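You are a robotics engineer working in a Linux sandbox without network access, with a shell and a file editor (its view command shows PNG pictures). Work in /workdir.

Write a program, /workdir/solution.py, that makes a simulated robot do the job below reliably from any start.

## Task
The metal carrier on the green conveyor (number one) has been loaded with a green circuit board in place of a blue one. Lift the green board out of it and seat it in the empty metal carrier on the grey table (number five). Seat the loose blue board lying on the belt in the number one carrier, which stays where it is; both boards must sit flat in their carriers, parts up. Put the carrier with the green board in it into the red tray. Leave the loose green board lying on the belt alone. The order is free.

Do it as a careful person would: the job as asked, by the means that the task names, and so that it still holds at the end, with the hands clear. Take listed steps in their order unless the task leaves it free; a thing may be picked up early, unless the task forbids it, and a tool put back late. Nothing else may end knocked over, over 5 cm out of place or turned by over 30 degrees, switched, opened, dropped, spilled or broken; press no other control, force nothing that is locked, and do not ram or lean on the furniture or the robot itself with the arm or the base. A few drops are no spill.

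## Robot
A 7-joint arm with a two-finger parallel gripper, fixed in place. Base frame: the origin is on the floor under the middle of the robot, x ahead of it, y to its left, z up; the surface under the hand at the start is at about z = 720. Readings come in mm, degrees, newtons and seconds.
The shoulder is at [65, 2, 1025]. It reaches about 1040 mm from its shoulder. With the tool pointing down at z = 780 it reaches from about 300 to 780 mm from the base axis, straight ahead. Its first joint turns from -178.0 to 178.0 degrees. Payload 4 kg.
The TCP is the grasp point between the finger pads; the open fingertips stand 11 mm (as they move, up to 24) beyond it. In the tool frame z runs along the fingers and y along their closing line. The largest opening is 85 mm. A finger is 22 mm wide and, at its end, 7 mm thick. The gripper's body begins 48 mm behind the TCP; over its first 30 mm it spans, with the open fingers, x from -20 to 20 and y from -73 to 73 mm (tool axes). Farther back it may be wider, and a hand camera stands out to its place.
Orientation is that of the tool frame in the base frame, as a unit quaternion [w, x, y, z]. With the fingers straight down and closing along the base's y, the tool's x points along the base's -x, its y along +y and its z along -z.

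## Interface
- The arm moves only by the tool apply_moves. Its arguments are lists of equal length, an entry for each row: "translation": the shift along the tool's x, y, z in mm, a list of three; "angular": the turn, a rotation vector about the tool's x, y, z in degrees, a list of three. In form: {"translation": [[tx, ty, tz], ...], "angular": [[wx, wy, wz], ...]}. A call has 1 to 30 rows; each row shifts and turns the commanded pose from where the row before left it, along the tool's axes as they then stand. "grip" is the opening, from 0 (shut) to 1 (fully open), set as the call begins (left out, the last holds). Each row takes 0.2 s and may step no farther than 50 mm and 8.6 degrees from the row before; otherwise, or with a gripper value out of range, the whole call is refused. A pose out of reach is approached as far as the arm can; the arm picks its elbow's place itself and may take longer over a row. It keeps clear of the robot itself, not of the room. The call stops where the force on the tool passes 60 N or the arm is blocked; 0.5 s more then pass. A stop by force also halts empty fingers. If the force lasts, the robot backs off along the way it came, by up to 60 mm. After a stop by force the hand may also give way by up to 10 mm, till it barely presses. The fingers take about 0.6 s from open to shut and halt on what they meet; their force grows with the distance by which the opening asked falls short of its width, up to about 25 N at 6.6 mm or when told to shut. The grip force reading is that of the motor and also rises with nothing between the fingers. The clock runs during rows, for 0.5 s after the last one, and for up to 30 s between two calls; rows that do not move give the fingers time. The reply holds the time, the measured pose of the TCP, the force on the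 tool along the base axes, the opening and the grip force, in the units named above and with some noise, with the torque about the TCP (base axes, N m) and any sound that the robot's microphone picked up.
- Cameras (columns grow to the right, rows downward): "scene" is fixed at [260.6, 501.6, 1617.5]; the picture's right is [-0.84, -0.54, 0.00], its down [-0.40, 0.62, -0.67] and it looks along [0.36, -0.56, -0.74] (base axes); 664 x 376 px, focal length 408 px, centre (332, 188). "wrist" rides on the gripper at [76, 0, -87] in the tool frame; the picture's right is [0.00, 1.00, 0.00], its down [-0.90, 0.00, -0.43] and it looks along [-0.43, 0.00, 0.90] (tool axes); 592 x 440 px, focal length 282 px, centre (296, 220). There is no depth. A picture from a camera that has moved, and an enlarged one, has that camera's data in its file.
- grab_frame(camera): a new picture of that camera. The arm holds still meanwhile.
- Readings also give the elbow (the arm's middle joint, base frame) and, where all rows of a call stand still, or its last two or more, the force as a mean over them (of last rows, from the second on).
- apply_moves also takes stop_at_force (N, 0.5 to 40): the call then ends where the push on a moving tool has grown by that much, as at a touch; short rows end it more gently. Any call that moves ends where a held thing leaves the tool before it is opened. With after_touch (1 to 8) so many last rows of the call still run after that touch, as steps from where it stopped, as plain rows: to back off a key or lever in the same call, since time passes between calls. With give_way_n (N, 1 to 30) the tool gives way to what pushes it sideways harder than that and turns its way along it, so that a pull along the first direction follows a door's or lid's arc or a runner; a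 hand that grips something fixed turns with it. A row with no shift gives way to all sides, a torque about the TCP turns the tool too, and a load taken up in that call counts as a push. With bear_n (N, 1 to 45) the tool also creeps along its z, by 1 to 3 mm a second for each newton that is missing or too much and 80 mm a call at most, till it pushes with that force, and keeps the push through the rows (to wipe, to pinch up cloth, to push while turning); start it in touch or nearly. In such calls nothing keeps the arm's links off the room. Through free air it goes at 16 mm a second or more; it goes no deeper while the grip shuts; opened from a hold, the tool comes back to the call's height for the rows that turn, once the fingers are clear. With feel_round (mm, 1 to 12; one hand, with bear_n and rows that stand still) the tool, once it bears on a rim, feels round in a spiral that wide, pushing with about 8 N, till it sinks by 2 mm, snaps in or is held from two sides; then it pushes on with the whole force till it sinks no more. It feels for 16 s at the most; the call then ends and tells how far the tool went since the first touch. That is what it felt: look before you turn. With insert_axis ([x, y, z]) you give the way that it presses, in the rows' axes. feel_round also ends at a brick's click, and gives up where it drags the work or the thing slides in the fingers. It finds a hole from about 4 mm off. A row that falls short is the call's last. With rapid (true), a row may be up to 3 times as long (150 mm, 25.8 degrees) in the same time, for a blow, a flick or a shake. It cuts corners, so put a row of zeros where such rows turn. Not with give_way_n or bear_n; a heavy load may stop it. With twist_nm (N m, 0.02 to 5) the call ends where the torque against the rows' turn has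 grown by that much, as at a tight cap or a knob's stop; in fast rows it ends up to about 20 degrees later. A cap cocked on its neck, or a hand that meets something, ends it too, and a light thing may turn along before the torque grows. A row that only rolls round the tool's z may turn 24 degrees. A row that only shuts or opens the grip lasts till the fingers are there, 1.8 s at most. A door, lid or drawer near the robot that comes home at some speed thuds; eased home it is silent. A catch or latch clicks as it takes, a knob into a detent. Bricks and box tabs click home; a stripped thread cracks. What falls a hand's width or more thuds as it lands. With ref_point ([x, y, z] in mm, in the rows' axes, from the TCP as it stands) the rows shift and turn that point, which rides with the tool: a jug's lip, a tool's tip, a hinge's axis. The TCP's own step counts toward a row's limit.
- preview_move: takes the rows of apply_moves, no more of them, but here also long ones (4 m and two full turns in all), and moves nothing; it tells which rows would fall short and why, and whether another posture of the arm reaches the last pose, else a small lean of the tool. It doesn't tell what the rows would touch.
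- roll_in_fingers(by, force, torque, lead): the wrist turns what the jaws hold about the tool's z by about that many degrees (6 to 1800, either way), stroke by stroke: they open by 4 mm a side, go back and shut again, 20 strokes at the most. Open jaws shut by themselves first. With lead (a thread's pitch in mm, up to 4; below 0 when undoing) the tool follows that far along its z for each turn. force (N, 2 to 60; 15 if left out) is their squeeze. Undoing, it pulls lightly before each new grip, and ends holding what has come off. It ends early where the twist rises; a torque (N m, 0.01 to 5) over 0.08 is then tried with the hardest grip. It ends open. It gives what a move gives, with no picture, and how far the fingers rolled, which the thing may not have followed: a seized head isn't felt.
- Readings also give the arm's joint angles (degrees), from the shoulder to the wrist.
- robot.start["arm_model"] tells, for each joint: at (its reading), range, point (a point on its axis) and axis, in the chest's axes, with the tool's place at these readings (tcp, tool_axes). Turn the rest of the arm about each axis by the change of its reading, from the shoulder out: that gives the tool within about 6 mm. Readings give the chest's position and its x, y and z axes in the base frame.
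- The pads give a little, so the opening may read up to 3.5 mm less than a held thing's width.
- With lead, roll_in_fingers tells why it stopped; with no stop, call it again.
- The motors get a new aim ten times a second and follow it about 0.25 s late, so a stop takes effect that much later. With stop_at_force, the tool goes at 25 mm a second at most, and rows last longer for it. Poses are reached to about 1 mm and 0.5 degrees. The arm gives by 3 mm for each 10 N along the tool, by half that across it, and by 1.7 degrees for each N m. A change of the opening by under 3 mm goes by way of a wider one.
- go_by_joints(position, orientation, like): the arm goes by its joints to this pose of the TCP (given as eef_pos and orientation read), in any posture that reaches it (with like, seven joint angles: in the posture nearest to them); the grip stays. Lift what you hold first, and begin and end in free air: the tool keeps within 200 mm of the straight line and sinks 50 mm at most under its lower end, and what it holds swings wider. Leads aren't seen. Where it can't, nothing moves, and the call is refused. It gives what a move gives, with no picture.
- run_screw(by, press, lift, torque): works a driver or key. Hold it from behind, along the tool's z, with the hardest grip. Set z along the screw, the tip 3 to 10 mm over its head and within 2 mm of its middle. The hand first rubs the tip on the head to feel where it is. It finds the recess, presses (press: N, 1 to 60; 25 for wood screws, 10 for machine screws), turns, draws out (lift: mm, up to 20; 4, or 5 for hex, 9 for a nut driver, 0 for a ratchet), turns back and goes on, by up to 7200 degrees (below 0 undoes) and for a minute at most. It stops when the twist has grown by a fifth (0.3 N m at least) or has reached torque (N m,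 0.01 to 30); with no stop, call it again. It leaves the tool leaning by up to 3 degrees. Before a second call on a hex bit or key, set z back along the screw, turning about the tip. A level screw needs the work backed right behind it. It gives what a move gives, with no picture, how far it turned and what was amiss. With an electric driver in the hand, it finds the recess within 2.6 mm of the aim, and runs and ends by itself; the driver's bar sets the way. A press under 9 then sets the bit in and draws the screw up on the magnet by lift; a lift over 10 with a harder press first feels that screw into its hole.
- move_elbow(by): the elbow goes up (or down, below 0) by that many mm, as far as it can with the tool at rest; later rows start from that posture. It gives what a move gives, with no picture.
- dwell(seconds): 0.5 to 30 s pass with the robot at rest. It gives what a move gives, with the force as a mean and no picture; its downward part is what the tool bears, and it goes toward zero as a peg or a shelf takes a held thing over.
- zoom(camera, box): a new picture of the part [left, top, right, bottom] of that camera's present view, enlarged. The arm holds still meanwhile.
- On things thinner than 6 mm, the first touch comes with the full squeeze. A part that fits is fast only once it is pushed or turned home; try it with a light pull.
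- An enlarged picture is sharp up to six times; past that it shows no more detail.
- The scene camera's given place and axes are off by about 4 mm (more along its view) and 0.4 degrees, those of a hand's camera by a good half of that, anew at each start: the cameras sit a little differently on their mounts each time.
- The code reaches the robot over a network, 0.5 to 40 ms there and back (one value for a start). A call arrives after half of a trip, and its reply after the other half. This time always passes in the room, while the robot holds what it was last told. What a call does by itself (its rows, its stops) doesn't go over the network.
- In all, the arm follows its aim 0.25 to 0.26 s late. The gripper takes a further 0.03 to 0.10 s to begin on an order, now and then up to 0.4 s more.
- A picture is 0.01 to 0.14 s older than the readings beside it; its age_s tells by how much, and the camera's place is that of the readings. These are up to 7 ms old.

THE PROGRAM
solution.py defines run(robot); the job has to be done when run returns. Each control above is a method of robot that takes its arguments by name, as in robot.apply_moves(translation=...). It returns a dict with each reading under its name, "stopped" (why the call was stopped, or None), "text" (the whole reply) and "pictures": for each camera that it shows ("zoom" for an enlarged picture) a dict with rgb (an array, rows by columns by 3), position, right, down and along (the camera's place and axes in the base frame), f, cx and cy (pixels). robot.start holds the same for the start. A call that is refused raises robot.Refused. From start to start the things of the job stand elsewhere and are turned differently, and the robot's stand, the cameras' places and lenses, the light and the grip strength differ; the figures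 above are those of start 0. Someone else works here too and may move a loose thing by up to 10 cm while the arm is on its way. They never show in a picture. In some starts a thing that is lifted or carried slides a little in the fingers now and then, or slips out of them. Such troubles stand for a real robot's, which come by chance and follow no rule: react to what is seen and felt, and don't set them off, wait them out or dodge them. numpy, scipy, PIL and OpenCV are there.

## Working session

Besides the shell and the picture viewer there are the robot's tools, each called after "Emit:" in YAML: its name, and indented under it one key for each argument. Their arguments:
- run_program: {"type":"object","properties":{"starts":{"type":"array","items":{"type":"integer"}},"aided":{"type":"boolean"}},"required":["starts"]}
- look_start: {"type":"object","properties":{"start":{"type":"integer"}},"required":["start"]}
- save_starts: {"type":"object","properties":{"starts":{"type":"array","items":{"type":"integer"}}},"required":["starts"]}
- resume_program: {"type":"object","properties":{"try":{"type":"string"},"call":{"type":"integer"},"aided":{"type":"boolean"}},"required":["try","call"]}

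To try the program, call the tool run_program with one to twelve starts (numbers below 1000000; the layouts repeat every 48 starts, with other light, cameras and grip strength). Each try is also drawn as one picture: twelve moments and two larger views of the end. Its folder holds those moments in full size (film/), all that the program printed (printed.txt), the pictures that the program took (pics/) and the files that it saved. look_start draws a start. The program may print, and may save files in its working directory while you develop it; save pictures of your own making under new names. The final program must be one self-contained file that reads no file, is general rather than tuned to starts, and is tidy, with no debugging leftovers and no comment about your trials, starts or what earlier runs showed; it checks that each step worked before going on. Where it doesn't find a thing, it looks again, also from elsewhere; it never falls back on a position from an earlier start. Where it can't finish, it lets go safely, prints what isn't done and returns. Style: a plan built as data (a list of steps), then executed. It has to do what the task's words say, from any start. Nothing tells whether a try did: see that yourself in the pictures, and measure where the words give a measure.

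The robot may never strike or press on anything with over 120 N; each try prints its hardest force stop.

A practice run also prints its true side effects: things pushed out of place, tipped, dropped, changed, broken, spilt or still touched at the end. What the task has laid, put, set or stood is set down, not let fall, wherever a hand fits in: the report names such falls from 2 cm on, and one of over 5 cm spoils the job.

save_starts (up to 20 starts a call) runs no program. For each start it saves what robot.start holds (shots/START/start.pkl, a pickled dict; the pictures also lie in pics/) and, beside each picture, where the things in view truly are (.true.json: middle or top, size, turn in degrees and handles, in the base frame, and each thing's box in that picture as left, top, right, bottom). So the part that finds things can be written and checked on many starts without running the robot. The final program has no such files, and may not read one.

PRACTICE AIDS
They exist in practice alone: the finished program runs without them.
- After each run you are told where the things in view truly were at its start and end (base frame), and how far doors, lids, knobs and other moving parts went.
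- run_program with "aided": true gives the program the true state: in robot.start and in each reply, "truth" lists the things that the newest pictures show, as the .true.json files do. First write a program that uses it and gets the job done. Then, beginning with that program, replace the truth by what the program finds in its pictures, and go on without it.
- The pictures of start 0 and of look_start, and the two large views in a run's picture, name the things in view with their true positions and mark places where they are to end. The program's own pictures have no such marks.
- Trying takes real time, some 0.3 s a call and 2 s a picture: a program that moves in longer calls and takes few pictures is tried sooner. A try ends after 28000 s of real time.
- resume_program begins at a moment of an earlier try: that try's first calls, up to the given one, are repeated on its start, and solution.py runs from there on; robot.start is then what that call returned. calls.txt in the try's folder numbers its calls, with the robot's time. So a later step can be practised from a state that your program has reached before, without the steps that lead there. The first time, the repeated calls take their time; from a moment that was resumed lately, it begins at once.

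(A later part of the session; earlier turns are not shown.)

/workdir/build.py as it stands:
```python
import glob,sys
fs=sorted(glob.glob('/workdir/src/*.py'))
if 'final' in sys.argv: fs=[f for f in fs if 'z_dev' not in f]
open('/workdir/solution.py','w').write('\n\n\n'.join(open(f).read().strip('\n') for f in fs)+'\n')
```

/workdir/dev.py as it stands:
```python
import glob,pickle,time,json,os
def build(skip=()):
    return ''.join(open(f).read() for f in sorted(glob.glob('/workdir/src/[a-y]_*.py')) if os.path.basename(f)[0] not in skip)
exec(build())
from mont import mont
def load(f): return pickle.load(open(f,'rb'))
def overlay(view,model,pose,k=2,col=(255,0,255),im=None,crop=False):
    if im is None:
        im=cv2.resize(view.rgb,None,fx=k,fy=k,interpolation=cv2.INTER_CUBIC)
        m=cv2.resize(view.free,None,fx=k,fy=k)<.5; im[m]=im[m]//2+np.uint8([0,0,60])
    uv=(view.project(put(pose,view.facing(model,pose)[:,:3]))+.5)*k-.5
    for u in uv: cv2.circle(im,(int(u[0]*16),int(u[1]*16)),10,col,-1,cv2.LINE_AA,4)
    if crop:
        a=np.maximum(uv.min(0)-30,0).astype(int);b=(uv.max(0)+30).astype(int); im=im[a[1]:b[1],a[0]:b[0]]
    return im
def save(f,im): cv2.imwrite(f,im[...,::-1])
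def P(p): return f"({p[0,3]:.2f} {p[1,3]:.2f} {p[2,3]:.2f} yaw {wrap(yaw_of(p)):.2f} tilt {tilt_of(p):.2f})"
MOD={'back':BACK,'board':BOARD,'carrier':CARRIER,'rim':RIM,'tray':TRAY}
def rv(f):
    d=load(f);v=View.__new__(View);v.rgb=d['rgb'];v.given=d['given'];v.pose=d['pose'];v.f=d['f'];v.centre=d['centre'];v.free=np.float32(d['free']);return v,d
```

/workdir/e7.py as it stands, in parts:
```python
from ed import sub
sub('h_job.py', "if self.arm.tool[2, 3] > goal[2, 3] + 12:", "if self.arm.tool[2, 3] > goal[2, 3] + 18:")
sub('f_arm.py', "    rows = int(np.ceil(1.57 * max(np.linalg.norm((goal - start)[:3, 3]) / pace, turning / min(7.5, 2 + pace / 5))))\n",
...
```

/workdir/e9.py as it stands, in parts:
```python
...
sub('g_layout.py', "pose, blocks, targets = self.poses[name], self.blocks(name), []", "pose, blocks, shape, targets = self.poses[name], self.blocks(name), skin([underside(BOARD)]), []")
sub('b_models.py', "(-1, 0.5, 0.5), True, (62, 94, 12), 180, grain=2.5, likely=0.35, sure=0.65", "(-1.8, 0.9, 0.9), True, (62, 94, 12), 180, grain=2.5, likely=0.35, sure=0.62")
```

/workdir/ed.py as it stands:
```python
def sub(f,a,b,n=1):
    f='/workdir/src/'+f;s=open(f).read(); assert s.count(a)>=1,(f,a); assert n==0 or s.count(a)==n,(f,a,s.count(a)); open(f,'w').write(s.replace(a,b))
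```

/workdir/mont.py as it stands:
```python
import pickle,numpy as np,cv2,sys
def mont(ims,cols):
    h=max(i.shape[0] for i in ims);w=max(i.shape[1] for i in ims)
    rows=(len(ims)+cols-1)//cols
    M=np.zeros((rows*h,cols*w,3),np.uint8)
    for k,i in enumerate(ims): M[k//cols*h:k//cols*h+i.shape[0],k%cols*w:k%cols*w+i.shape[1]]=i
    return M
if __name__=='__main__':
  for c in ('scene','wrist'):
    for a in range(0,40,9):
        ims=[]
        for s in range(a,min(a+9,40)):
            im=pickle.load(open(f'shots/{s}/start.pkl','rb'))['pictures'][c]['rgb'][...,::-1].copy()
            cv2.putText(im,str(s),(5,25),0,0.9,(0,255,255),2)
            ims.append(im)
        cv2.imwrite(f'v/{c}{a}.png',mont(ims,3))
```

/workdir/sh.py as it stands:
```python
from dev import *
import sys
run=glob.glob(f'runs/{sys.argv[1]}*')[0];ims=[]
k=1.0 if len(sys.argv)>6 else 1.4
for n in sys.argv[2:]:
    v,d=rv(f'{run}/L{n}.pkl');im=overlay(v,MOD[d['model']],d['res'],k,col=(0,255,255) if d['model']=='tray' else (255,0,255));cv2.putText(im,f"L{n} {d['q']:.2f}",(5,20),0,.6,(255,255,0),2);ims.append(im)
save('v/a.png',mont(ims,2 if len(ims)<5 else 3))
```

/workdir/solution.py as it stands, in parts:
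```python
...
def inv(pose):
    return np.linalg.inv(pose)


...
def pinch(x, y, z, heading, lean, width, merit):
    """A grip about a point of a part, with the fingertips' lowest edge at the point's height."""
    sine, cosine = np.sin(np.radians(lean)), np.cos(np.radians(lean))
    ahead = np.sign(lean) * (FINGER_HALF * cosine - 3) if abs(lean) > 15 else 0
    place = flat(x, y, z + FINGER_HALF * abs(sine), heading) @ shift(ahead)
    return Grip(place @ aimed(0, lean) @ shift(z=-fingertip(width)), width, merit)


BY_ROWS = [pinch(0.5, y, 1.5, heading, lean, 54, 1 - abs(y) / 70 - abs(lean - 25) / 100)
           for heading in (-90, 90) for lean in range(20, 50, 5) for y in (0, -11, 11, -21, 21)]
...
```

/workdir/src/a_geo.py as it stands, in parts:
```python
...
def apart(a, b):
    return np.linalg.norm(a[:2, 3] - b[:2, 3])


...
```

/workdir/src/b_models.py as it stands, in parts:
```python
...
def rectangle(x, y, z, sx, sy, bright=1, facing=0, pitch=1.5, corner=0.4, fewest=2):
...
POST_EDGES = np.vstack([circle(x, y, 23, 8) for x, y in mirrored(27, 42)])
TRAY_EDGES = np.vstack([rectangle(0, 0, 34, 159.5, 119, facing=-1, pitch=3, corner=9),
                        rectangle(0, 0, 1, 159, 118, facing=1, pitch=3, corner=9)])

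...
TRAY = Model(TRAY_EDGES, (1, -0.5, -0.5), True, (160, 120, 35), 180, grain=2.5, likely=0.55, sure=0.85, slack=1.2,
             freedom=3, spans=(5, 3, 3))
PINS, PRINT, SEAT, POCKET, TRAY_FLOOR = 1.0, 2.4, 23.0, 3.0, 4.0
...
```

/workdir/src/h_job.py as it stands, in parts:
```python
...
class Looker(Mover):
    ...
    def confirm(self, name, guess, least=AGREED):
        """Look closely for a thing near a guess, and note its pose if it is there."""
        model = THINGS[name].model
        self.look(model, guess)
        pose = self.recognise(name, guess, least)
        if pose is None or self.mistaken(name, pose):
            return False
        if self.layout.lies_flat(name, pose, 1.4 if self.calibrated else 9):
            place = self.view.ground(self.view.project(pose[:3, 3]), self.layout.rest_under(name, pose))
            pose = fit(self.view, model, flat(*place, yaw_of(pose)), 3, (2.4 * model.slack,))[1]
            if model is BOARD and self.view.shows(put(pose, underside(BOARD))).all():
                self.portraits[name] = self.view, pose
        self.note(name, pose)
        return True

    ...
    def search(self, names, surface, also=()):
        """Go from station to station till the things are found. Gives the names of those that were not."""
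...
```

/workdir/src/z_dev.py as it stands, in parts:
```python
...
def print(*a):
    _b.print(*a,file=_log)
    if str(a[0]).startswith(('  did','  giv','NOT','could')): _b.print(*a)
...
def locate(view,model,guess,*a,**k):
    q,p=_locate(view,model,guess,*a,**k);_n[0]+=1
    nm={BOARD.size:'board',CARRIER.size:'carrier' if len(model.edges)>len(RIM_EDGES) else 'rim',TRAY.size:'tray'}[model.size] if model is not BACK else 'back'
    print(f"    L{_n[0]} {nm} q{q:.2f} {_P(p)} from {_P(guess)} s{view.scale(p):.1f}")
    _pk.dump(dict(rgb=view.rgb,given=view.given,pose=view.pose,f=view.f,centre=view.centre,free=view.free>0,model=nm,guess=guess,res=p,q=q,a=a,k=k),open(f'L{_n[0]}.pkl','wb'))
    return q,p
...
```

```bash
cd /workdir && sed -n 22,34p /tmp/l100.txt; grep "tray q" /tmp/l100.txt; python3 sh.py 029_start100 2 3 9; cat src/d_vision.py
```

```text
L8 tray q0.49 (451.4 -208.0 720.0 y-34.1 t0.0) from (453.0 -205.3 720.0 y-31.8 t0.0) s1.8
#26 t79 n10  [484.5,239.5,1016.1] F[-0.5,-0.3,0.1] g85.2 q[69,32,63,85,-28,75,-5]  
#28 t84 n19  [483.3,-159.6,1014.2] F[0.1,-0.2,0.1] g85.2 q[19,26,61,92,-27,72,47]  
L9 tray q0.59 (451.5 -204.1 720.0 y-34.1 t0.0) from (451.1 -201.5 720.0 y-31.8 t0.0) s1.8
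calibrate the hand camera
#31 t89 n20  [828.1,43.8,955.8] F[0.5,1.0,-0.3] g85.2 q[4,58,32,42,-54,73,67]  
L10 board q0.88 (850.9 69.2 877.7 y-90.1 t0.1) from (852.8 71.9 873.0 y-90.1 t0.0) s2.9
#33 t91 n10  [817.1,66.9,958.2] F[-0.4,0.8,-0.1] g85.2 q[26,52,49,62,-51,53,28]  
L11 board q0.88 (851.3 70.5 877.5 y-90.1 t0.1) from (852.8 71.9 873.0 y-90.1 t0.0) s3.2
#35 t94 n10  [822.7,93.1,957.0] F[0.6,-0.4,0.8] g85.2 q[34,64,69,43,-42,69,-32]  
L12 board q0.88 (852.7 71.9 877.7 y-90.1 t0.1) from (852.8 71.9 873.0 y-90.1 t0.0) s2.9
seat the green board in carrier five
PICK green w54 m1.00 at (853.3 69.4 873.0 y-90.1 t0.0) tips 3.0 tool (851.6 68.9 899.3 y179.9 t25.0)
L2 tray q0.49 (451.3 -207.9 720.0 y-34.1 t0.0) from (452.7 -205.1 720.0 y-31.8 t0.0) s1.8
L3 tray q0.54 (451.4 -204.1 720.0 y-34.1 t0.0) from (451.6 -201.7 720.0 y-31.8 t0.0) s1.8
L4 tray q0.49 (453.9 -203.9 720.0 y-34.1 t0.0) from (452.1 -203.8 720.0 y-31.8 t0.0) s1.6
L8 tray q0.49 (451.4 -208.0 720.0 y-34.1 t0.0) from (453.0 -205.3 720.0 y-31.8 t0.0) s1.8
L9 tray q0.59 (451.5 -204.1 720.0 y-34.1 t0.0) from (451.1 -201.5 720.0 y-31.8 t0.0) s1.8
L21 tray q0.93 (452.3 -203.7 720.0 y-34.1 t0.0) from (451.4 -204.2 720.0 y-34.1 t0.0) s1.8
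L35 tray q0.98 (452.3 -203.3 720.0 y-34.2 t0.0) from (452.3 -203.7 720.0 y-34.2 t0.0) s1.9
# ---------------------------------------------------------------- seeing


class View:
    """A picture, its camera, and what the hand and its load hide of it."""

    def __init__(self, picture, mount=np.eye(4), screens=()):
        self.rgb = np.ascontiguousarray(picture['rgb'], np.uint8)
        self.given = framed(picture['position'], [picture[axis] for axis in ('right', 'down', 'along')])
        self.pose = self.given @ mount
        self.f, self.centre = picture['f'], np.array([picture['cx'], picture['cy']]) - 0.5
        self.free = np.zeros(self.rgb.shape[:2], np.float32)
        self.free[2:-2, 2:-2] = 1
        self.hide(screens)

    def hide(self, screens):
        for corners in screens:
            cv2.fillConvexPoly(self.free, cv2.convexHull(self.project(corners).astype(np.int32)), 0)

    def project(self, points, camera=None):
        local = put(inv(self.pose if camera is None else camera), points)
        return self.centre + self.f * local[..., :2] / np.maximum(local[..., 2:], 5)

    def ground(self, pixels, z):
        rays = np.insert((np.asarray(pixels) - self.centre) / self.f, 2, 1, axis=-1) @ self.pose[:3, :3].T
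        return self.pose[:3, 3] + rays * (z - self.pose[2, 3]) / rays[..., 2:]

    def scale(self, pose):
        return self.f / max(50.0, (inv(self.pose) @ pose)[2, 3])

    def tone(self, model, blur):
        return cv2.GaussianBlur(self.rgb @ np.float32(model.tone), (0, 0), blur)

    def sample(self, image, pixels):
        where = np.float32(pixels).reshape(len(pixels), -1, 2)
        return cv2.remap(image, where, None, cv2.INTER_LINEAR).reshape(pixels.shape[:-1] + image.shape[2:])

    def shows(self, points):
        return self.sample(self.free, self.project(points)) > 0.99

    def facing(self, model, pose):
        eye = put(inv(pose), self.pose[:3, 3])
        return model.edges[((eye - model.edges[:, :3]) * model.edges[:, 6:]).sum(1) > 0]


def sweep(view, model, guess, reach, swing, grain, allowed=None):
    """Match the model's edges to the picture within reach and swing of a guess; the best poses first."""
    size = fft.next_fast_len(int(2 * (reach + np.hypot(*model.size[:2]) / 2) / grain) + 4)
    axis = (np.arange(size) - size // 2) * grain
    plane = np.dstack([*np.meshgrid(axis, axis), np.zeros((size, size))])
    image = view.tone(model, max(0.4, 0.5 * grain * view.scale(guess)))
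    order = 1 if model.signed else 2
    layers = {}
    for z in np.unique(model.edges[:, 2]):
        pixels = view.project(put(guess, plane + z * UP))
        gy, gx = np.gradient(cv2.GaussianBlur(view.sample(image, pixels), (0, 0), 0.7))
        clear = cv2.erode(view.sample(view.free, pixels), np.ones((3, 3))) > 0.99
        layers[z] = fft.fft2(clear * ((gx + 1j * gy) / np.sqrt(gx ** 2 + gy ** 2 + 9)) ** order)
    best, yaws = np.full((size, size), -1.0), np.zeros((size, size))
    count = int(np.ceil(min(swing, model.period / 2) / (2.2 * grain)))
    for yaw in np.linspace(-1, 1, 2 * count + 1) * min(swing, model.period / 2):
        edges, spin, total = view.facing(model, guess @ turn(z=yaw)), np.exp(1j * np.radians(yaw)), 0
        for z in np.unique(edges[:, 2]):
            layer = edges[edges[:, 2] == z]
            spots = (layer[:, 0] + 1j * layer[:, 1]) * spin / grain
            stamp = np.zeros((size, size), np.complex64)
            np.add.at(stamp, (np.rint(spots.imag).astype(int), np.rint(spots.real).astype(int)),
                      ((layer[:, 3] + 1j * layer[:, 4]) * spin) ** order)
            total = total + layers[z] * fft.fft2(stamp).conj()
        score = fft.ifft2(total).real / len(edges)
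        yaws[score > best] = yaw
        best = np.maximum(best, score)
    best[np.abs(plane).max(-1) > reach] = -1
    if allowed:
        best[~allowed(put(guess, plane))] = -1
    found = []
    while len(found) < 3 and best.max() > 0:
        row, column = np.unravel_index(best.argmax(), best.shape)
        found.append((best[row, column], guess @ flat(axis[column], axis[row], 0, yaws[row, column])))
        best[np.hypot(*np.meshgrid(axis - axis[column], axis - axis[row])) < 50] = -1
    return found


Trace = namedtuple('Trace', 'points pixels normals weights')


def trace(view, model, pose, span):
    """For each edge point in sight, the picture's edge within a span (mm) across it."""
    edges = view.facing(model, pose)
    edges = edges[view.shows(put(pose, edges[:, :3]))]
    if len(edges) < 20:
        return None
    points, normals = edges[:, :3], edges[:, 3:6]
    pixels = view.project(put(pose, points))
    along = view.project(put(pose, points + np.cross(normals, UP))) - pixels
    across = along[:, ::-1] * (1, -1) / np.linalg.norm(along, axis=1, keepdims=True)
    wide = max(1.2, span * view.scale(pose))
    steps = np.arange(-round(2 * wide) - 2, round(2 * wide) + 3) / 2
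    lines = pixels[:, None] + steps[:, None] * across[:, None]
    image = view.tone(model, 0.7)
    slope = view.sample(image, lines + across[:, None] / 2) - view.sample(image, lines - across[:, None] / 2)
    slope = slope if model.signed else np.abs(slope)
    left, middle, right = slope[:, :-2], slope[:, 1:-1], slope[:, 2:]
    merit = np.sqrt(np.maximum(middle, 0)) * ((middle >= left) & (middle > right)) * np.exp(-(steps[1:-1] / wide) ** 2)
    peak = np.arange(len(points)), merit.argmax(1)
    left, middle, right = left[peak], middle[peak], right[peak]
    offset = steps[1:-1][peak[1]] + np.clip((right - left) / np.maximum(2 * middle - left - right, 1e-6), -1, 1) / 4
    weights = (merit[peak] > 0) * middle ** 2 / (middle ** 2 + 16)
    return Trace(points, pixels + offset[:, None] * across, across, weights)


def misfit(view, traced, pose, camera=None):
    return ((view.project(put(pose, traced.points), camera) - traced.pixels) * traced.normals).sum(1)


def nudge(values):
    x, y, yaw, z, roll, pitch = np.pad(values, (0, 6 - len(values)))
    return shift(x, y, z) @ turn(roll, pitch, yaw)


def fit(view, model, pose, freedom=3, spans=None):
    """Settle a pose on the picture's edges. Gives the share of them that agree, and the pose."""
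    for span in spans or model.spans:
        traced = trace(view, model, pose, span)
        if traced is None:
            return 0.0, pose
        tight = max(0.4, 0.3 * span * view.scale(pose))
        step = least_squares(lambda v: np.r_[traced.weights * misfit(view, traced, pose @ nudge(v)), 0.3 * v],
                             np.zeros(freedom), loss='cauchy', f_scale=tight, max_nfev=8).x
        pose = pose @ nudge(step)
    close = np.abs(misfit(view, traced, pose)) < max(0.6, model.slack * view.scale(pose))
    return float(np.mean(close * traced.weights)), pose


def locate(view, model, guess, reach=14, swing=9):
    """Match finely near a guess, then fit. Gives the share of edges that agree, and the pose."""
    found = sweep(view, model, guess, reach, swing, 0.45 * model.grain)
    return fit(view, model, found[0][1], model.freedom) if found else (0.0, guess)


def locate_rim(view, guess):
    """Fit a carrier's rim from three guesses, as the inner and outer edge of its end tab are easily confused."""
    def support(result):
        agreed, pose = result
        return (agreed - 0.5) * view.shows(put(pose, RIM.edges[:, :3])).sum() - 3 * apart(pose, guess)

    return max((fit(view, RIM._replace(slack=0.5), guess @ shift(y=y)) for y in (0, -1.6, 1.6)), key=support)


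def landmarks(view):
    finder = cv2.SIFT_create(contrastThreshold=0.02)
    spots, marks = finder.detectAndCompute(view.rgb[..., 0].copy(), np.uint8(view.free))
    return np.reshape([spot.pt for spot in spots], (-1, 2)), marks


def locate_by_print(view, earlier, earlier_pose):
    """Like locate, for a board at any turn and tilt, by the small parts that an earlier view showed on it."""
    (before, old), (now, new) = landmarks(earlier), landmarks(view)
    if min(len(before), len(now)) < 20:
        return 0.0, earlier_pose
    on_board = put(inv(earlier_pose), earlier.ground(before, earlier_pose[2, 3] + PRINT)) * (1, 1, 0)
    pairs = [(best.queryIdx, best.trainIdx) for best, second in cv2.BFMatcher().knnMatch(old, new, 2)
             if best.distance < 0.8 * second.distance and (np.abs(on_board[best.queryIdx, :2]) < (20, 46)).all()]
    if len(pairs) < 12:
        return 0.0, earlier_pose
    points, pixels = on_board[[a for a, _ in pairs]], now[[b for _, b in pairs]]
    agree = cv2.findHomography(points[:, :2], pixels, cv2.RANSAC, 3.0)[1].ravel() > 0
    if agree.sum() < 10:
        return 0.0, earlier_pose
    _, turns, shifts, _ = cv2.solvePnPGeneric(points[agree], (pixels[agree] - view.centre) / view.f, np.eye(3), None,
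                                              flags=cv2.SOLVEPNP_IPPE)
    poses = [view.pose @ shift(*place.ravel()) @ turn(*np.degrees(spin.ravel())) @ shift(z=-PRINT)
             for spin, place in zip(turns, shifts) if np.isfinite([spin, place]).all()]
    fits = [fit(view, BOARD, pose, 6, (2.5, 1.5, 1.0, 0.6, 0.5)) for pose in poses if pose[2, 2] > 0.3]
    return max(fits, key=lambda result: result[0], default=(0.0, earlier_pose))
```

View /workdir/v/a.png

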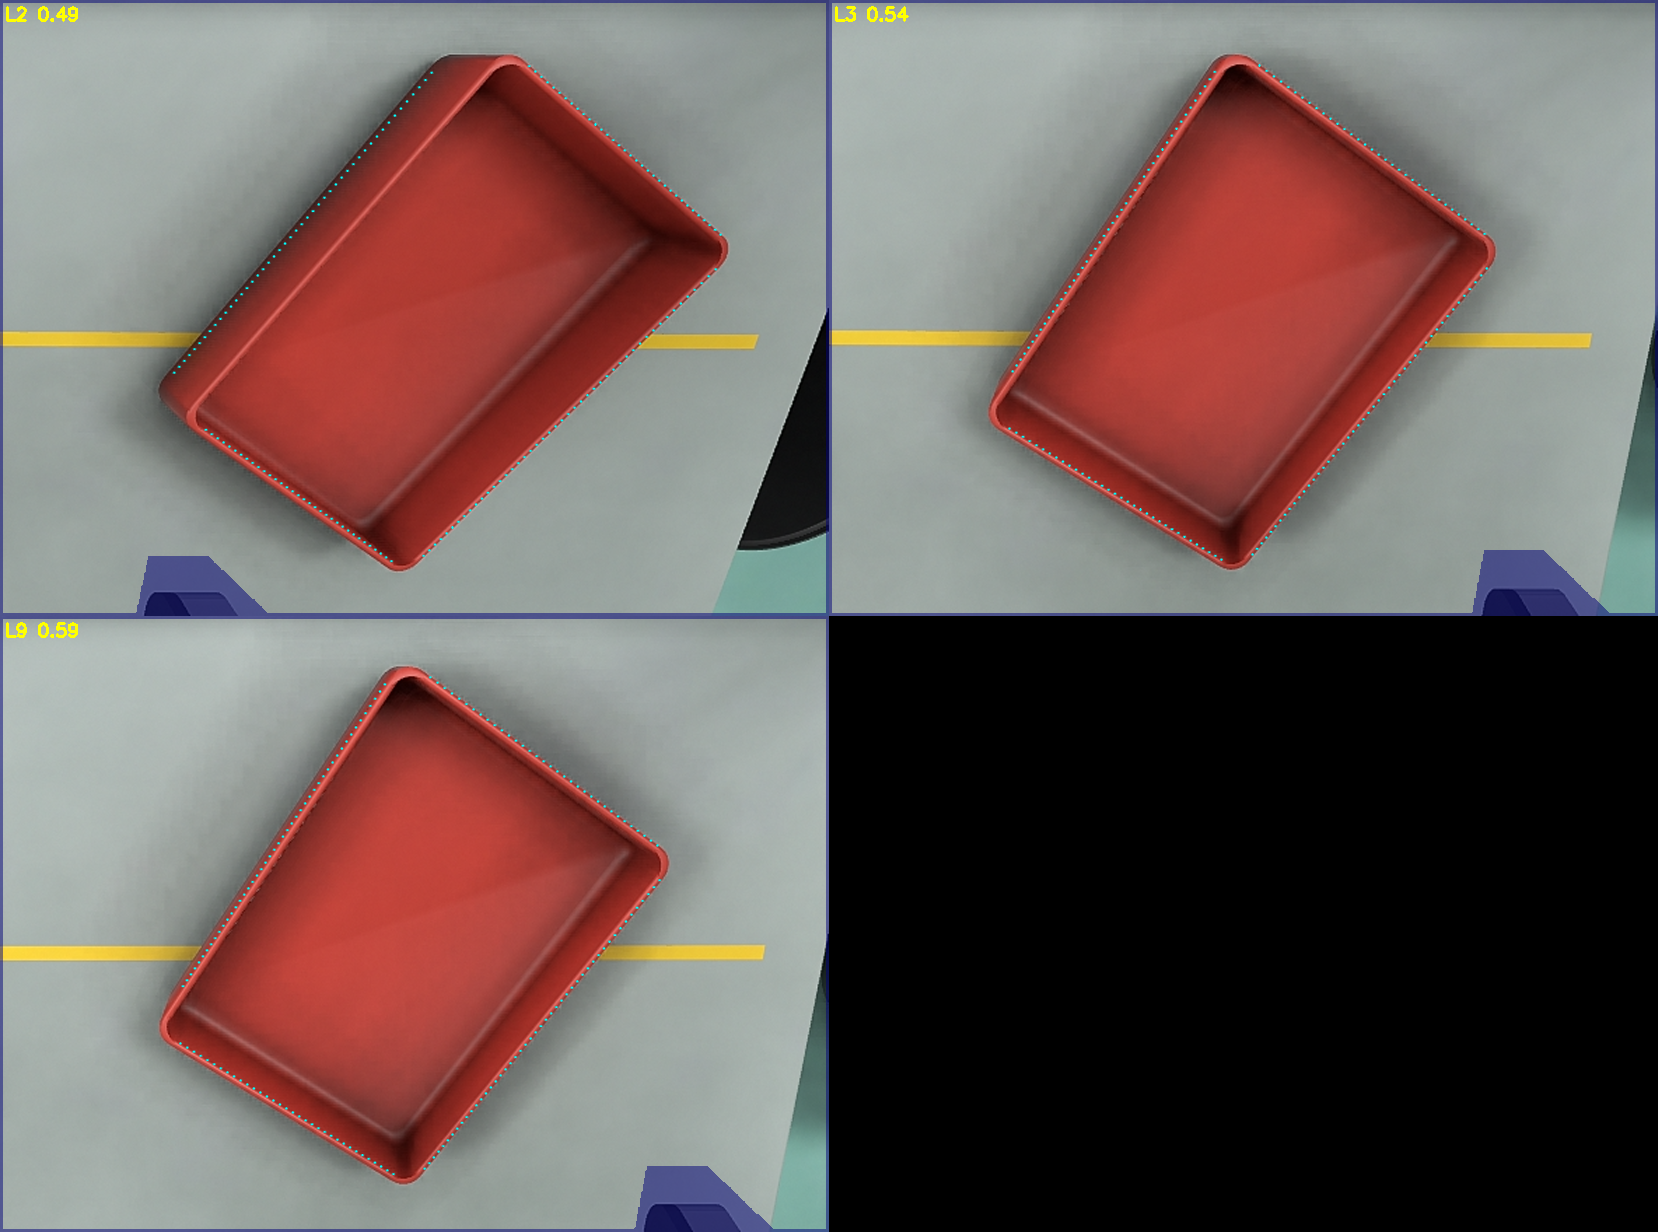

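```bash
cd /workdir && cat > t18.py <<'E'
from dev import *
from multiprocessing import Pool
def one(f):
    d=load(f)
    if d['model']!='tray': return None
    v,d=rv(f);cal=np.abs(d['pose']-d['given']).max()>1e-6
    q,p=locate(v,TRAY._replace(freedom=4),d['guess'])
    return f,cal,d['q'],q,p[2,3]-720,apart(p,d['res'])
R=[r for r in Pool(4).map(one,sorted(glob.glob('runs/02[4-9]_*/L*.pkl')),20) if r]
for cal in 0,1:
    A=np.array([r[2:] for r in R if r[1]==cal]);print(cal,len(A));print(np.percentile(A,[0,2,10,50,90,98,100],axis=0).round(2))
for r in R:
    if r[2]<0.7 or r[3]<0.8: print(r[0],r[1],np.round(r[2:],2))
E
OMP_NUM_THREADS=1 python3 t18.py
```

```text
0 50
[[ 0.33  0.43 -5.38  0.05]
 [ 0.48  0.71 -4.82  0.1 ]
 [ 0.51  0.8  -2.69  0.14]
 [ 0.85  0.94  1.15  0.81]
 [ 0.98  0.98  5.66  2.91]
 [ 0.98  0.98  6.88  5.81]
 [ 0.99  0.99  6.9   5.96]]
1 99
[[ 0.75  0.81 -0.35  0.  ]
 [ 0.78  0.85  0.82  0.01]
 [ 0.83  0.92  1.05  0.02]
 [ 0.97  0.98  1.44  0.25]
 [ 0.98  0.98  1.72  0.75]
 [ 0.99  0.99  1.91  1.25]
 [ 0.99  0.99  4.47  1.91]]
runs/025_start58/L2.pkl False [0.68 0.91 3.   1.9 ]
runs/026_start63/L2.pkl False [0.66 0.94 4.09 2.02]
runs/026_start64/L2.pkl False [0.51 0.93 5.57 3.39]
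runs/026_start64/L3.pkl False [0.68 0.96 4.86 1.82]
runs/027_start70/L2.pkl False [ 0.74  0.75 -2.5   2.15]
runs/027_start76/L2.pkl False [ 0.49  0.93 -4.81  3.84]
runs/027_start76/L3.pkl False [ 0.33  0.43 -5.38  4.6 ]
runs/029_start100/L2.pkl False [0.49 0.94 6.66 5.96]
runs/029_start100/L3.pkl False [0.54 0.97 6.88 2.54]
runs/029_start100/L4.pkl False [0.49 0.98 6.9  2.36]
runs/029_start100/L8.pkl False [0.49 0.94 6.51 5.81]
runs/029_start100/L9.pkl False [0.59 0.97 6.88 2.49]
runs/029_start81/L2.pkl False [0.54 0.98 4.42 0.38]
runs/029_start84/L2.pkl False [ 0.76  0.75 -0.18  0.13]
runs/029_start97/L2.pkl False [ 0.7   0.71 -3.35  2.85]
runs/029_start98/L2.pkl False [ 0.73  0.8  -1.74  1.07]
```

```bash
cd /workdir && python3 - <<'E'
from ed import sub
sub('b_models.py','freedom=3, spans=(5, 3, 3))','freedom=4, spans=(5, 3, 3))')
sub('b_models.py','rectangle(0, 0, 34, 159.5, 119,','rectangle(0, 0, 34, 160.3, 120,')
sub('b_models.py','rectangle(0, 0, 1, 159, 118,','rectangle(0, 0, 1, 160, 119,')
sub('h_job.py','1.4 if self.calibrated else 9)','1.4 if self.calibrated and model is not TRAY else 9)')
E
OMP_NUM_THREADS=1 python3 t18.py | head -18
cat > /tmp/probe.py <<'E'
import numpy as np
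def run(robot):
    def show(tag,r=None):
        t=robot.grab_frame(camera='wrist')
        c=[x for x in t['truth'] if 'number one board' in str(x)]
        print(tag,t['eef_pos'],t['grip_width'],t['contact_force'],str(c)[:170])
    def mv(n=3,up=0,**k):
        q=robot.dwell(seconds=0.5)['orientation'] if False else robot.start['orientation']
        from scipy.spatial.transform import Rotation as R
        d=R.from_quat(np.roll(q,-1)).inv().apply([0,0,up/n]).tolist()
        return robot.apply_moves(translation=[d]*n,angular=[[0,0,0]]*n,**k)
    show('touch')
    mv(grip=56.9/85);show('eased')
    mv(up=4.5);show('lift')
    mv(grip=67.6/85);show('open')
    mv(10,up=35);show('up')
E
cp /tmp/probe.py solution.py
```

```text
0 50
[[ 0.33  0.43 -8.05  0.17]
 [ 0.48  0.71 -6.99  0.18]
 [ 0.51  0.77 -4.56  0.21]
 [ 0.85  0.94 -1.27  1.02]
 [ 0.98  0.98  3.53  3.6 ]
 [ 0.98  0.98  4.72  5.34]
 [ 0.99  0.99  4.72  6.47]]
1 99
[[ 0.75  0.82 -0.82  0.  ]
 [ 0.78  0.85 -0.44  0.01]
 [ 0.83  0.93 -0.3   0.02]
 [ 0.97  0.98  0.05  0.4 ]
 [ 0.98  0.98  0.35  0.61]
 [ 0.99  0.99  0.57  0.66]
 [ 0.99  0.99  0.62  0.7 ]]
runs/025_start57/L2.pkl False [ 0.84  0.75 -1.55  0.89]
runs/025_start58/L2.pkl False [0.68 0.91 0.54 0.58]
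```

Emit:
resume_program:
  try: "029_start96"
  call: 132
  aided: true

```text
start 96: the program crashed; ended at 232 s after 1 calls; force stops 0; side effects: carrier is still touched; board is still touched; picture: runs/030_start96/film.png
truly, at the start (base frame, mm): circuit board middle [853.0, -48.0, 878.0], turned -90.0 degrees; seat of the number five carrier top [541.0, 173.0, 743.0], turned -34.0 degrees; circuit board middle [805.0, 259.0, 857.0], turned 140.0 degrees; seat of the number one carrier top [853.0, -48.0, 873.0], turned -90.0 degrees; number five board carrier middle [541.0, 173.0, 733.0], turned -34.0 degrees; reject tray top [470.0, -133.0, 723.0], turned -85.0 degrees; black stop button middle [500.0, 480.0, 779.0], slid to -0.0 (shut 0.0, open 5.0); green start button middle [500.0, 540.0, 779.0], slid to -0.0 (shut 0.0, open 5.0); red emergency stop middle [595.0, 485.0, 799.0], slid to 0.0 (shut 0.0, open 8.0); left switch lead middle [674.0, 417.0, 853.0]
truly, at the end (base frame, mm): circuit board middle [469.0, -133.0, 752.0], turned 175.0 degrees; seat of the number five carrier top [469.0, -132.0, 747.0], turned 175.0 degrees; circuit board middle [853.0, -48.0, 878.0], turned 90.0 degrees; seat of the number one carrier top [853.0, -48.0, 873.0], turned -90.0 degrees; number five board carrier middle [469.0, -132.0, 737.0], turned 175.0 degrees; number one board carrier middle [853.0, -48.0, 863.0], turned -90.0 degrees; right near clamp jaw middle [739.0, -65.0, 870.0], slid to 0.3 (shut 0.0, open 60.0); right cylinder cable middle [682.0, -41.0, 851.0]; right far clamp jaw middle [938.0, -222.0, 870.0], slid to 0.0 (shut 0.0, open 55.0); right switch lead middle [674.0, -83.0, 853.0]; right amplifier lead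 middle [686.0, 93.0, 814.0]; circuit board middle [832.0, -375.0, 857.0], turned -82.0 degrees; reject tray middle [470.0, -133.0, 737.0], turned -85.0 degrees
truly, parts that move: black stop button slides from 0 (shut) to 5 (open) mm: -0 at the start, -0 to -0 on the way, -0 at the end; green start button slides from 0 (shut) to 5 (open) mm: -0 at the start, -0 to -0 on the way, -0 at the end; red emergency stop slides from 0 (shut) to 8 (open) mm: 0 at the start, 0 to 0 on the way, 0 at the end; right near clamp jaw slides from 0 (shut) to 60 (open) mm: 0.3 at the start, 0.3 to 0.3 on the way, 0.3 at the end; right far clamp jaw slides from 0 (shut) to 55 (open) mm: 0 at the start, 0 to 0 on the way, 0 at the end; left near clamp jaw slides from 0 (shut) to 60 (open) mm: 0.3 at the start, 0.3 to 0.3 on the way, 0.3 at the end
Traceback (most recent call last):
  File "solution.py", line 12, in run
    show('touch')
    ~~~~^^^^^^^^^
  File "solution.py", line 6, in show
    print(tag,t['eef_pos'],t['grip_width'],t['contact_force'],str(c)[:170])
              ~^^^^^^^^^^^
KeyError: 'eef_pos'
```

```bash
cd /workdir && cat > /tmp/probe.py <<'E'
import numpy as np
from scipy.spatial.transform import Rotation as R
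def run(robot):
    def show(tag,r):
        t=robot.grab_frame(camera='wrist')
        c=[x for x in t['truth'] if 'number one board' in str(x) or 'circuit' in str(x)]
        print(tag,r['eef_pos'],r['grip_width'],r['contact_force'],[str(x)[:150] for x in c[:3]])
    def mv(n=3,up=0,**k):
        d=R.from_quat(np.roll(robot.start['orientation'],-1)).inv().apply([0,0,up/n]).tolist()
        return robot.apply_moves(translation=[d]*n,angular=[[0,0,0]]*n,**k)
    show('touch',robot.start)
    show('eased',mv(grip=56.9/85))
    show('lift',mv(up=4.5))
    show('open',mv(grip=67.6/85))
    show('up',mv(10,up=35))
E
cp /tmp/probe.py solution.py
```

```text
(no output)
```

Emit:
resume_program:
  try: "029_start96"
  call: 132
  aided: true

```text
start 96: the program ran to its end; ended at 239 s after 9 calls; force stops 0; side effects: none; picture: runs/031_start96/film.png
truly, at the start (base frame, mm): circuit board middle [853.0, -48.0, 878.0], turned -90.0 degrees; seat of the number five carrier top [541.0, 173.0, 743.0], turned -34.0 degrees; circuit board middle [805.0, 259.0, 857.0], turned 140.0 degrees; seat of the number one carrier top [853.0, -48.0, 873.0], turned -90.0 degrees; number five board carrier middle [541.0, 173.0, 733.0], turned -34.0 degrees; reject tray top [470.0, -133.0, 723.0], turned -85.0 degrees; black stop button middle [500.0, 480.0, 779.0], slid to -0.0 (shut 0.0, open 5.0); green start button middle [500.0, 540.0, 779.0], slid to -0.0 (shut 0.0, open 5.0); red emergency stop middle [595.0, 485.0, 799.0], slid to 0.0 (shut 0.0, open 8.0); left switch lead middle [674.0, 417.0, 853.0]
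truly, at the end (base frame, mm): circuit board middle [469.0, -133.0, 752.0], turned 175.0 degrees; seat of the number five carrier top [469.0, -132.0, 747.0], turned 175.0 degrees; circuit board middle [853.0, -34.0, 878.0], turned 92.0 degrees; seat of the number one carrier top [853.0, -34.0, 873.0], turned -88.0 degrees; number five board carrier middle [469.0, -132.0, 737.0], turned 175.0 degrees; number one board carrier middle [853.0, -34.0, 863.0], turned -88.0 degrees; right near clamp jaw middle [739.0, -65.0, 870.0], slid to 0.3 (shut 0.0, open 60.0); right cylinder cable middle [682.0, -41.0, 851.0]; right far clamp jaw middle [938.0, -222.0, 870.0], slid to 0.0 (shut 0.0, open 55.0); right switch lead middle [674.0, -83.0, 853.0]; right amplifier lead middle [686.0, 93.0, 814.0]; circuit board middle [832.0, -375.0, 857.0], turned -82.0 degrees
truly, parts that move: black stop button slides from 0 (shut) to 5 (open) mm: -0 at the start, -0 to -0 on the way, -0 at the end; green start button slides from 0 (shut) to 5 (open) mm: -0 at the start, -0 to -0 on the way, -0 at the end; red emergency stop slides from 0 (shut) to 8 (open) mm: 0 at the start, 0 to 0 on the way, 0 at the end; right near clamp jaw slides from 0 (shut) to 60 (open) mm: 0.3 at the start, 0.3 to 0.3 on the way, 0.3 at the end; right far clamp jaw slides from 0 (shut) to 55 (open) mm: 0 at the start, 0 to 0 on the way, 0 at the end
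touch [862.0, -47.5, 897.8] 53.6 [0.5, -2.0, 0.1] ["{'name': 'circuit board', 'centre': [469.0, -133.0, 752.0], 'size': [62.0, 94.0, 13.0], 'yaw': 175.0, 'tilt': 0, 'foot_top_z': [746.0, 759.0]}", "{'name': 'circuit board', 'centre': [853.0, -48.0, 878.0], 'size': [62.0, 94.0, 13.0], 'yaw': 90.0, 'tilt': 0, 'foot_top_z': [872.0, 885.0]}", "{'name': 'number one board carrier', 'centre': [853.0, -48.0, 863.0], 'size': [68.0, 100.0, 26.0], 'yaw': -90.0, 'tilt': 0, 'foot_top_z': [850.0, 876."]
eased [862.1, -47.5, 897.8] 57.1 [0.8, -0.6, -0.2] ["{'name': 'circuit board', 'centre': [469.0, -133.0, 752.0], 'size': [62.0, 94.0, 13.0], 'yaw': 175.0, 'tilt': 0, 'foot_top_z': [746.0, 759.0]}", "{'name': 'circuit board', 'centre': [853.0, -46.0, 879.0], 'size': [62.0, 94.0, 13.0], 'yaw': 90.0, 'tilt': 1, 'foot_top_z': [872.0, 886.0]}", "{'name': 'number one board carrier', 'centre': [853.0, -45.0, 863.0], 'size': [68.0, 100.0, 26.0], 'yaw': -90.0, 'tilt': 1, 'foot_top_z': [850.0, 877."]
lift [861.4, -47.0, 903.1] 57.1 [-1.0, -0.5, 0.3] ["{'name': 'circuit board', 'centre': [469.0, -133.0, 752.0], 'size': [62.0, 94.0, 13.0], 'yaw': 175.0, 'tilt': 0, 'foot_top_z': [746.0, 759.0]}", "{'name': 'circuit board', 'centre': [852.0, -46.0, 882.0], 'size': [62.0, 94.0, 13.0], 'yaw': 91.0, 'tilt': 6, 'foot_top_z': [872.0, 891.0]}", "{'name': 'number one board carrier', 'centre': [852.0, -43.0, 866.0], 'size': [68.0, 100.0, 26.0], 'yaw': -89.0, 'tilt': 5, 'foot_top_z': [850.0, 882."]
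open [861.4, -47.0, 902.8] 68.4 [0.1, 0.3, -0.6] ["{'name': 'circuit board', 'centre': [469.0, -133.0, 752.0], 'size': [62.0, 94.0, 13.0], 'yaw': 175.0, 'tilt': 0, 'foot_top_z': [746.0, 759.0]}", "{'name': 'circuit board', 'centre': [852.0, -40.0, 883.0], 'size': [62.0, 94.0, 13.0], 'yaw': 92.0, 'tilt': 8, 'foot_top_z': [872.0, 893.0]}", "{'name': 'number one board carrier', 'centre': [852.0, -37.0, 867.0], 'size': [68.0, 100.0, 26.0], 'yaw': -88.0, 'tilt': 7, 'foot_top_z': [850.0, 884."]
up [861.9, -47.6, 939.1] 68.4 [0.2, -0.2, -0.1] ["{'name': 'circuit board', 'centre': [469.0, -133.0, 752.0], 'size': [62.0, 94.0, 13.0], 'yaw': 175.0, 'tilt': 0, 'foot_top_z': [746.0, 759.0]}", "{'name': 'circuit board', 'centre': [853.0, -34.0, 878.0], 'size': [62.0, 94.0, 13.0], 'yaw': 92.0, 'tilt': 0, 'foot_top_z': [872.0, 885.0]}", "{'name': 'number one board carrier', 'centre': [853.0, -34.0, 863.0], 'size': [68.0, 100.0, 26.0], 'yaw': -88.0, 'tilt': 0, 'foot_top_z': [850.0, 876."]
```

```bash
cd /workdir && cat > t19.py <<'E'
import glob,re,numpy as np,collections
rows=[];picks=[]
for f in sorted(glob.glob('runs/02[4-9]_*/log.txt')):
    L=open(f).read().split('\n');cur=None
    for i,l in enumerate(L):
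        m=re.search(r'PICK (\w+) w54 .* tips ([\d.]+)',l)
        if 'PICK' in l:
            cur=dict(f=f,name=m[1],tips=float(m[2]),slip=0,inh=[],rim=None,touch=False) if m else None
            if cur: picks.append(cur)
        if not cur: continue
        if 'slipped out' in l: cur['slip']=1;cur=None;continue
        m=re.search(r'INHAND True \[(.*?)\] \[(.*?)\]',l)
        if m: cur['inh'].append(np.r_[np.array(m[1].split(),float),np.array(m[2].split(),float)])
        m=re.search(r'rim q[\d.]+ \((\S+) (\S+)',l)
        if m:
            p=np.array([float(m[1]),float(m[2])])
            if cur.get('rel'): cur['shift']=np.linalg.norm(p-cur['rim']);cur=None;continue
            cur['rim']=p
        if "'grip': 0.6" in l and cur['rim'] is not None: cur['rel']=1
for key,sel in (('green 3',lambda p:p['name']=='green' and p['tips']>2.5),('green 1.5',lambda p:p['name']=='green' and p['tips']<=2.5),('blue',lambda p:p['name']=='blue' and p['tips']<2.5)):
    Q=[p for p in picks if sel(p)];sh=[p['shift'] for p in Q if 'shift' in p]
    print(key,len(Q),'slips',sum(p['slip'] for p in Q),'shift',np.percentile(sh,[10,50,75,90,97,100]).round(1),len(sh))
    I=np.array([p['inh'][0] for p in Q if p['inh']]);print('  first inhand',np.percentile(np.linalg.norm(I[:,:3],axis=1),[50,90,100]).round(1),np.percentile(np.linalg.norm(I[:,3:],axis=1),[50,90,100]).round(1))
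E
python3 t19.py
```

```text
green 3 42 slips 11 shift [0.1 0.2 0.4 0.5 0.7 0.9] 31
  first inhand [0.9 4.9 6.8] [0.2 2.5 4.2]
green 1.5 18 slips 5 shift [ 0.2  1.   2.5  6.5  9.6 10.9] 13
  first inhand [0.9 4.9 6. ] [0.3 1.1 4.8]
blue 52 slips 7 shift [ 0.5  1.9  2.8  3.4 11.8 15.1] 45
  first inhand [0.9 2.3 6.7] [0.3 0.8 1.8]
```

```bash
cd /workdir && python3 - <<'E'
from ed import sub
import glob
f=[x.split('/')[-1] for x in glob.glob('src/*.py') if 'BY_ROWS = [' in open(x).read()][0]
sub(f,'BY_ROWS = [pinch(0.5, y, 1.5,','BY_ROWS = [pinch(0.5, y, 3.1,')
E
python3 build.py; grep -n "^BY_ROWS" solution.py
```

```text
675:BY_ROWS = [pinch(0.5, y, 3.1, heading, lean, 54, 1 - abs(y) / 70 - abs(lean - 25) / 100)
```

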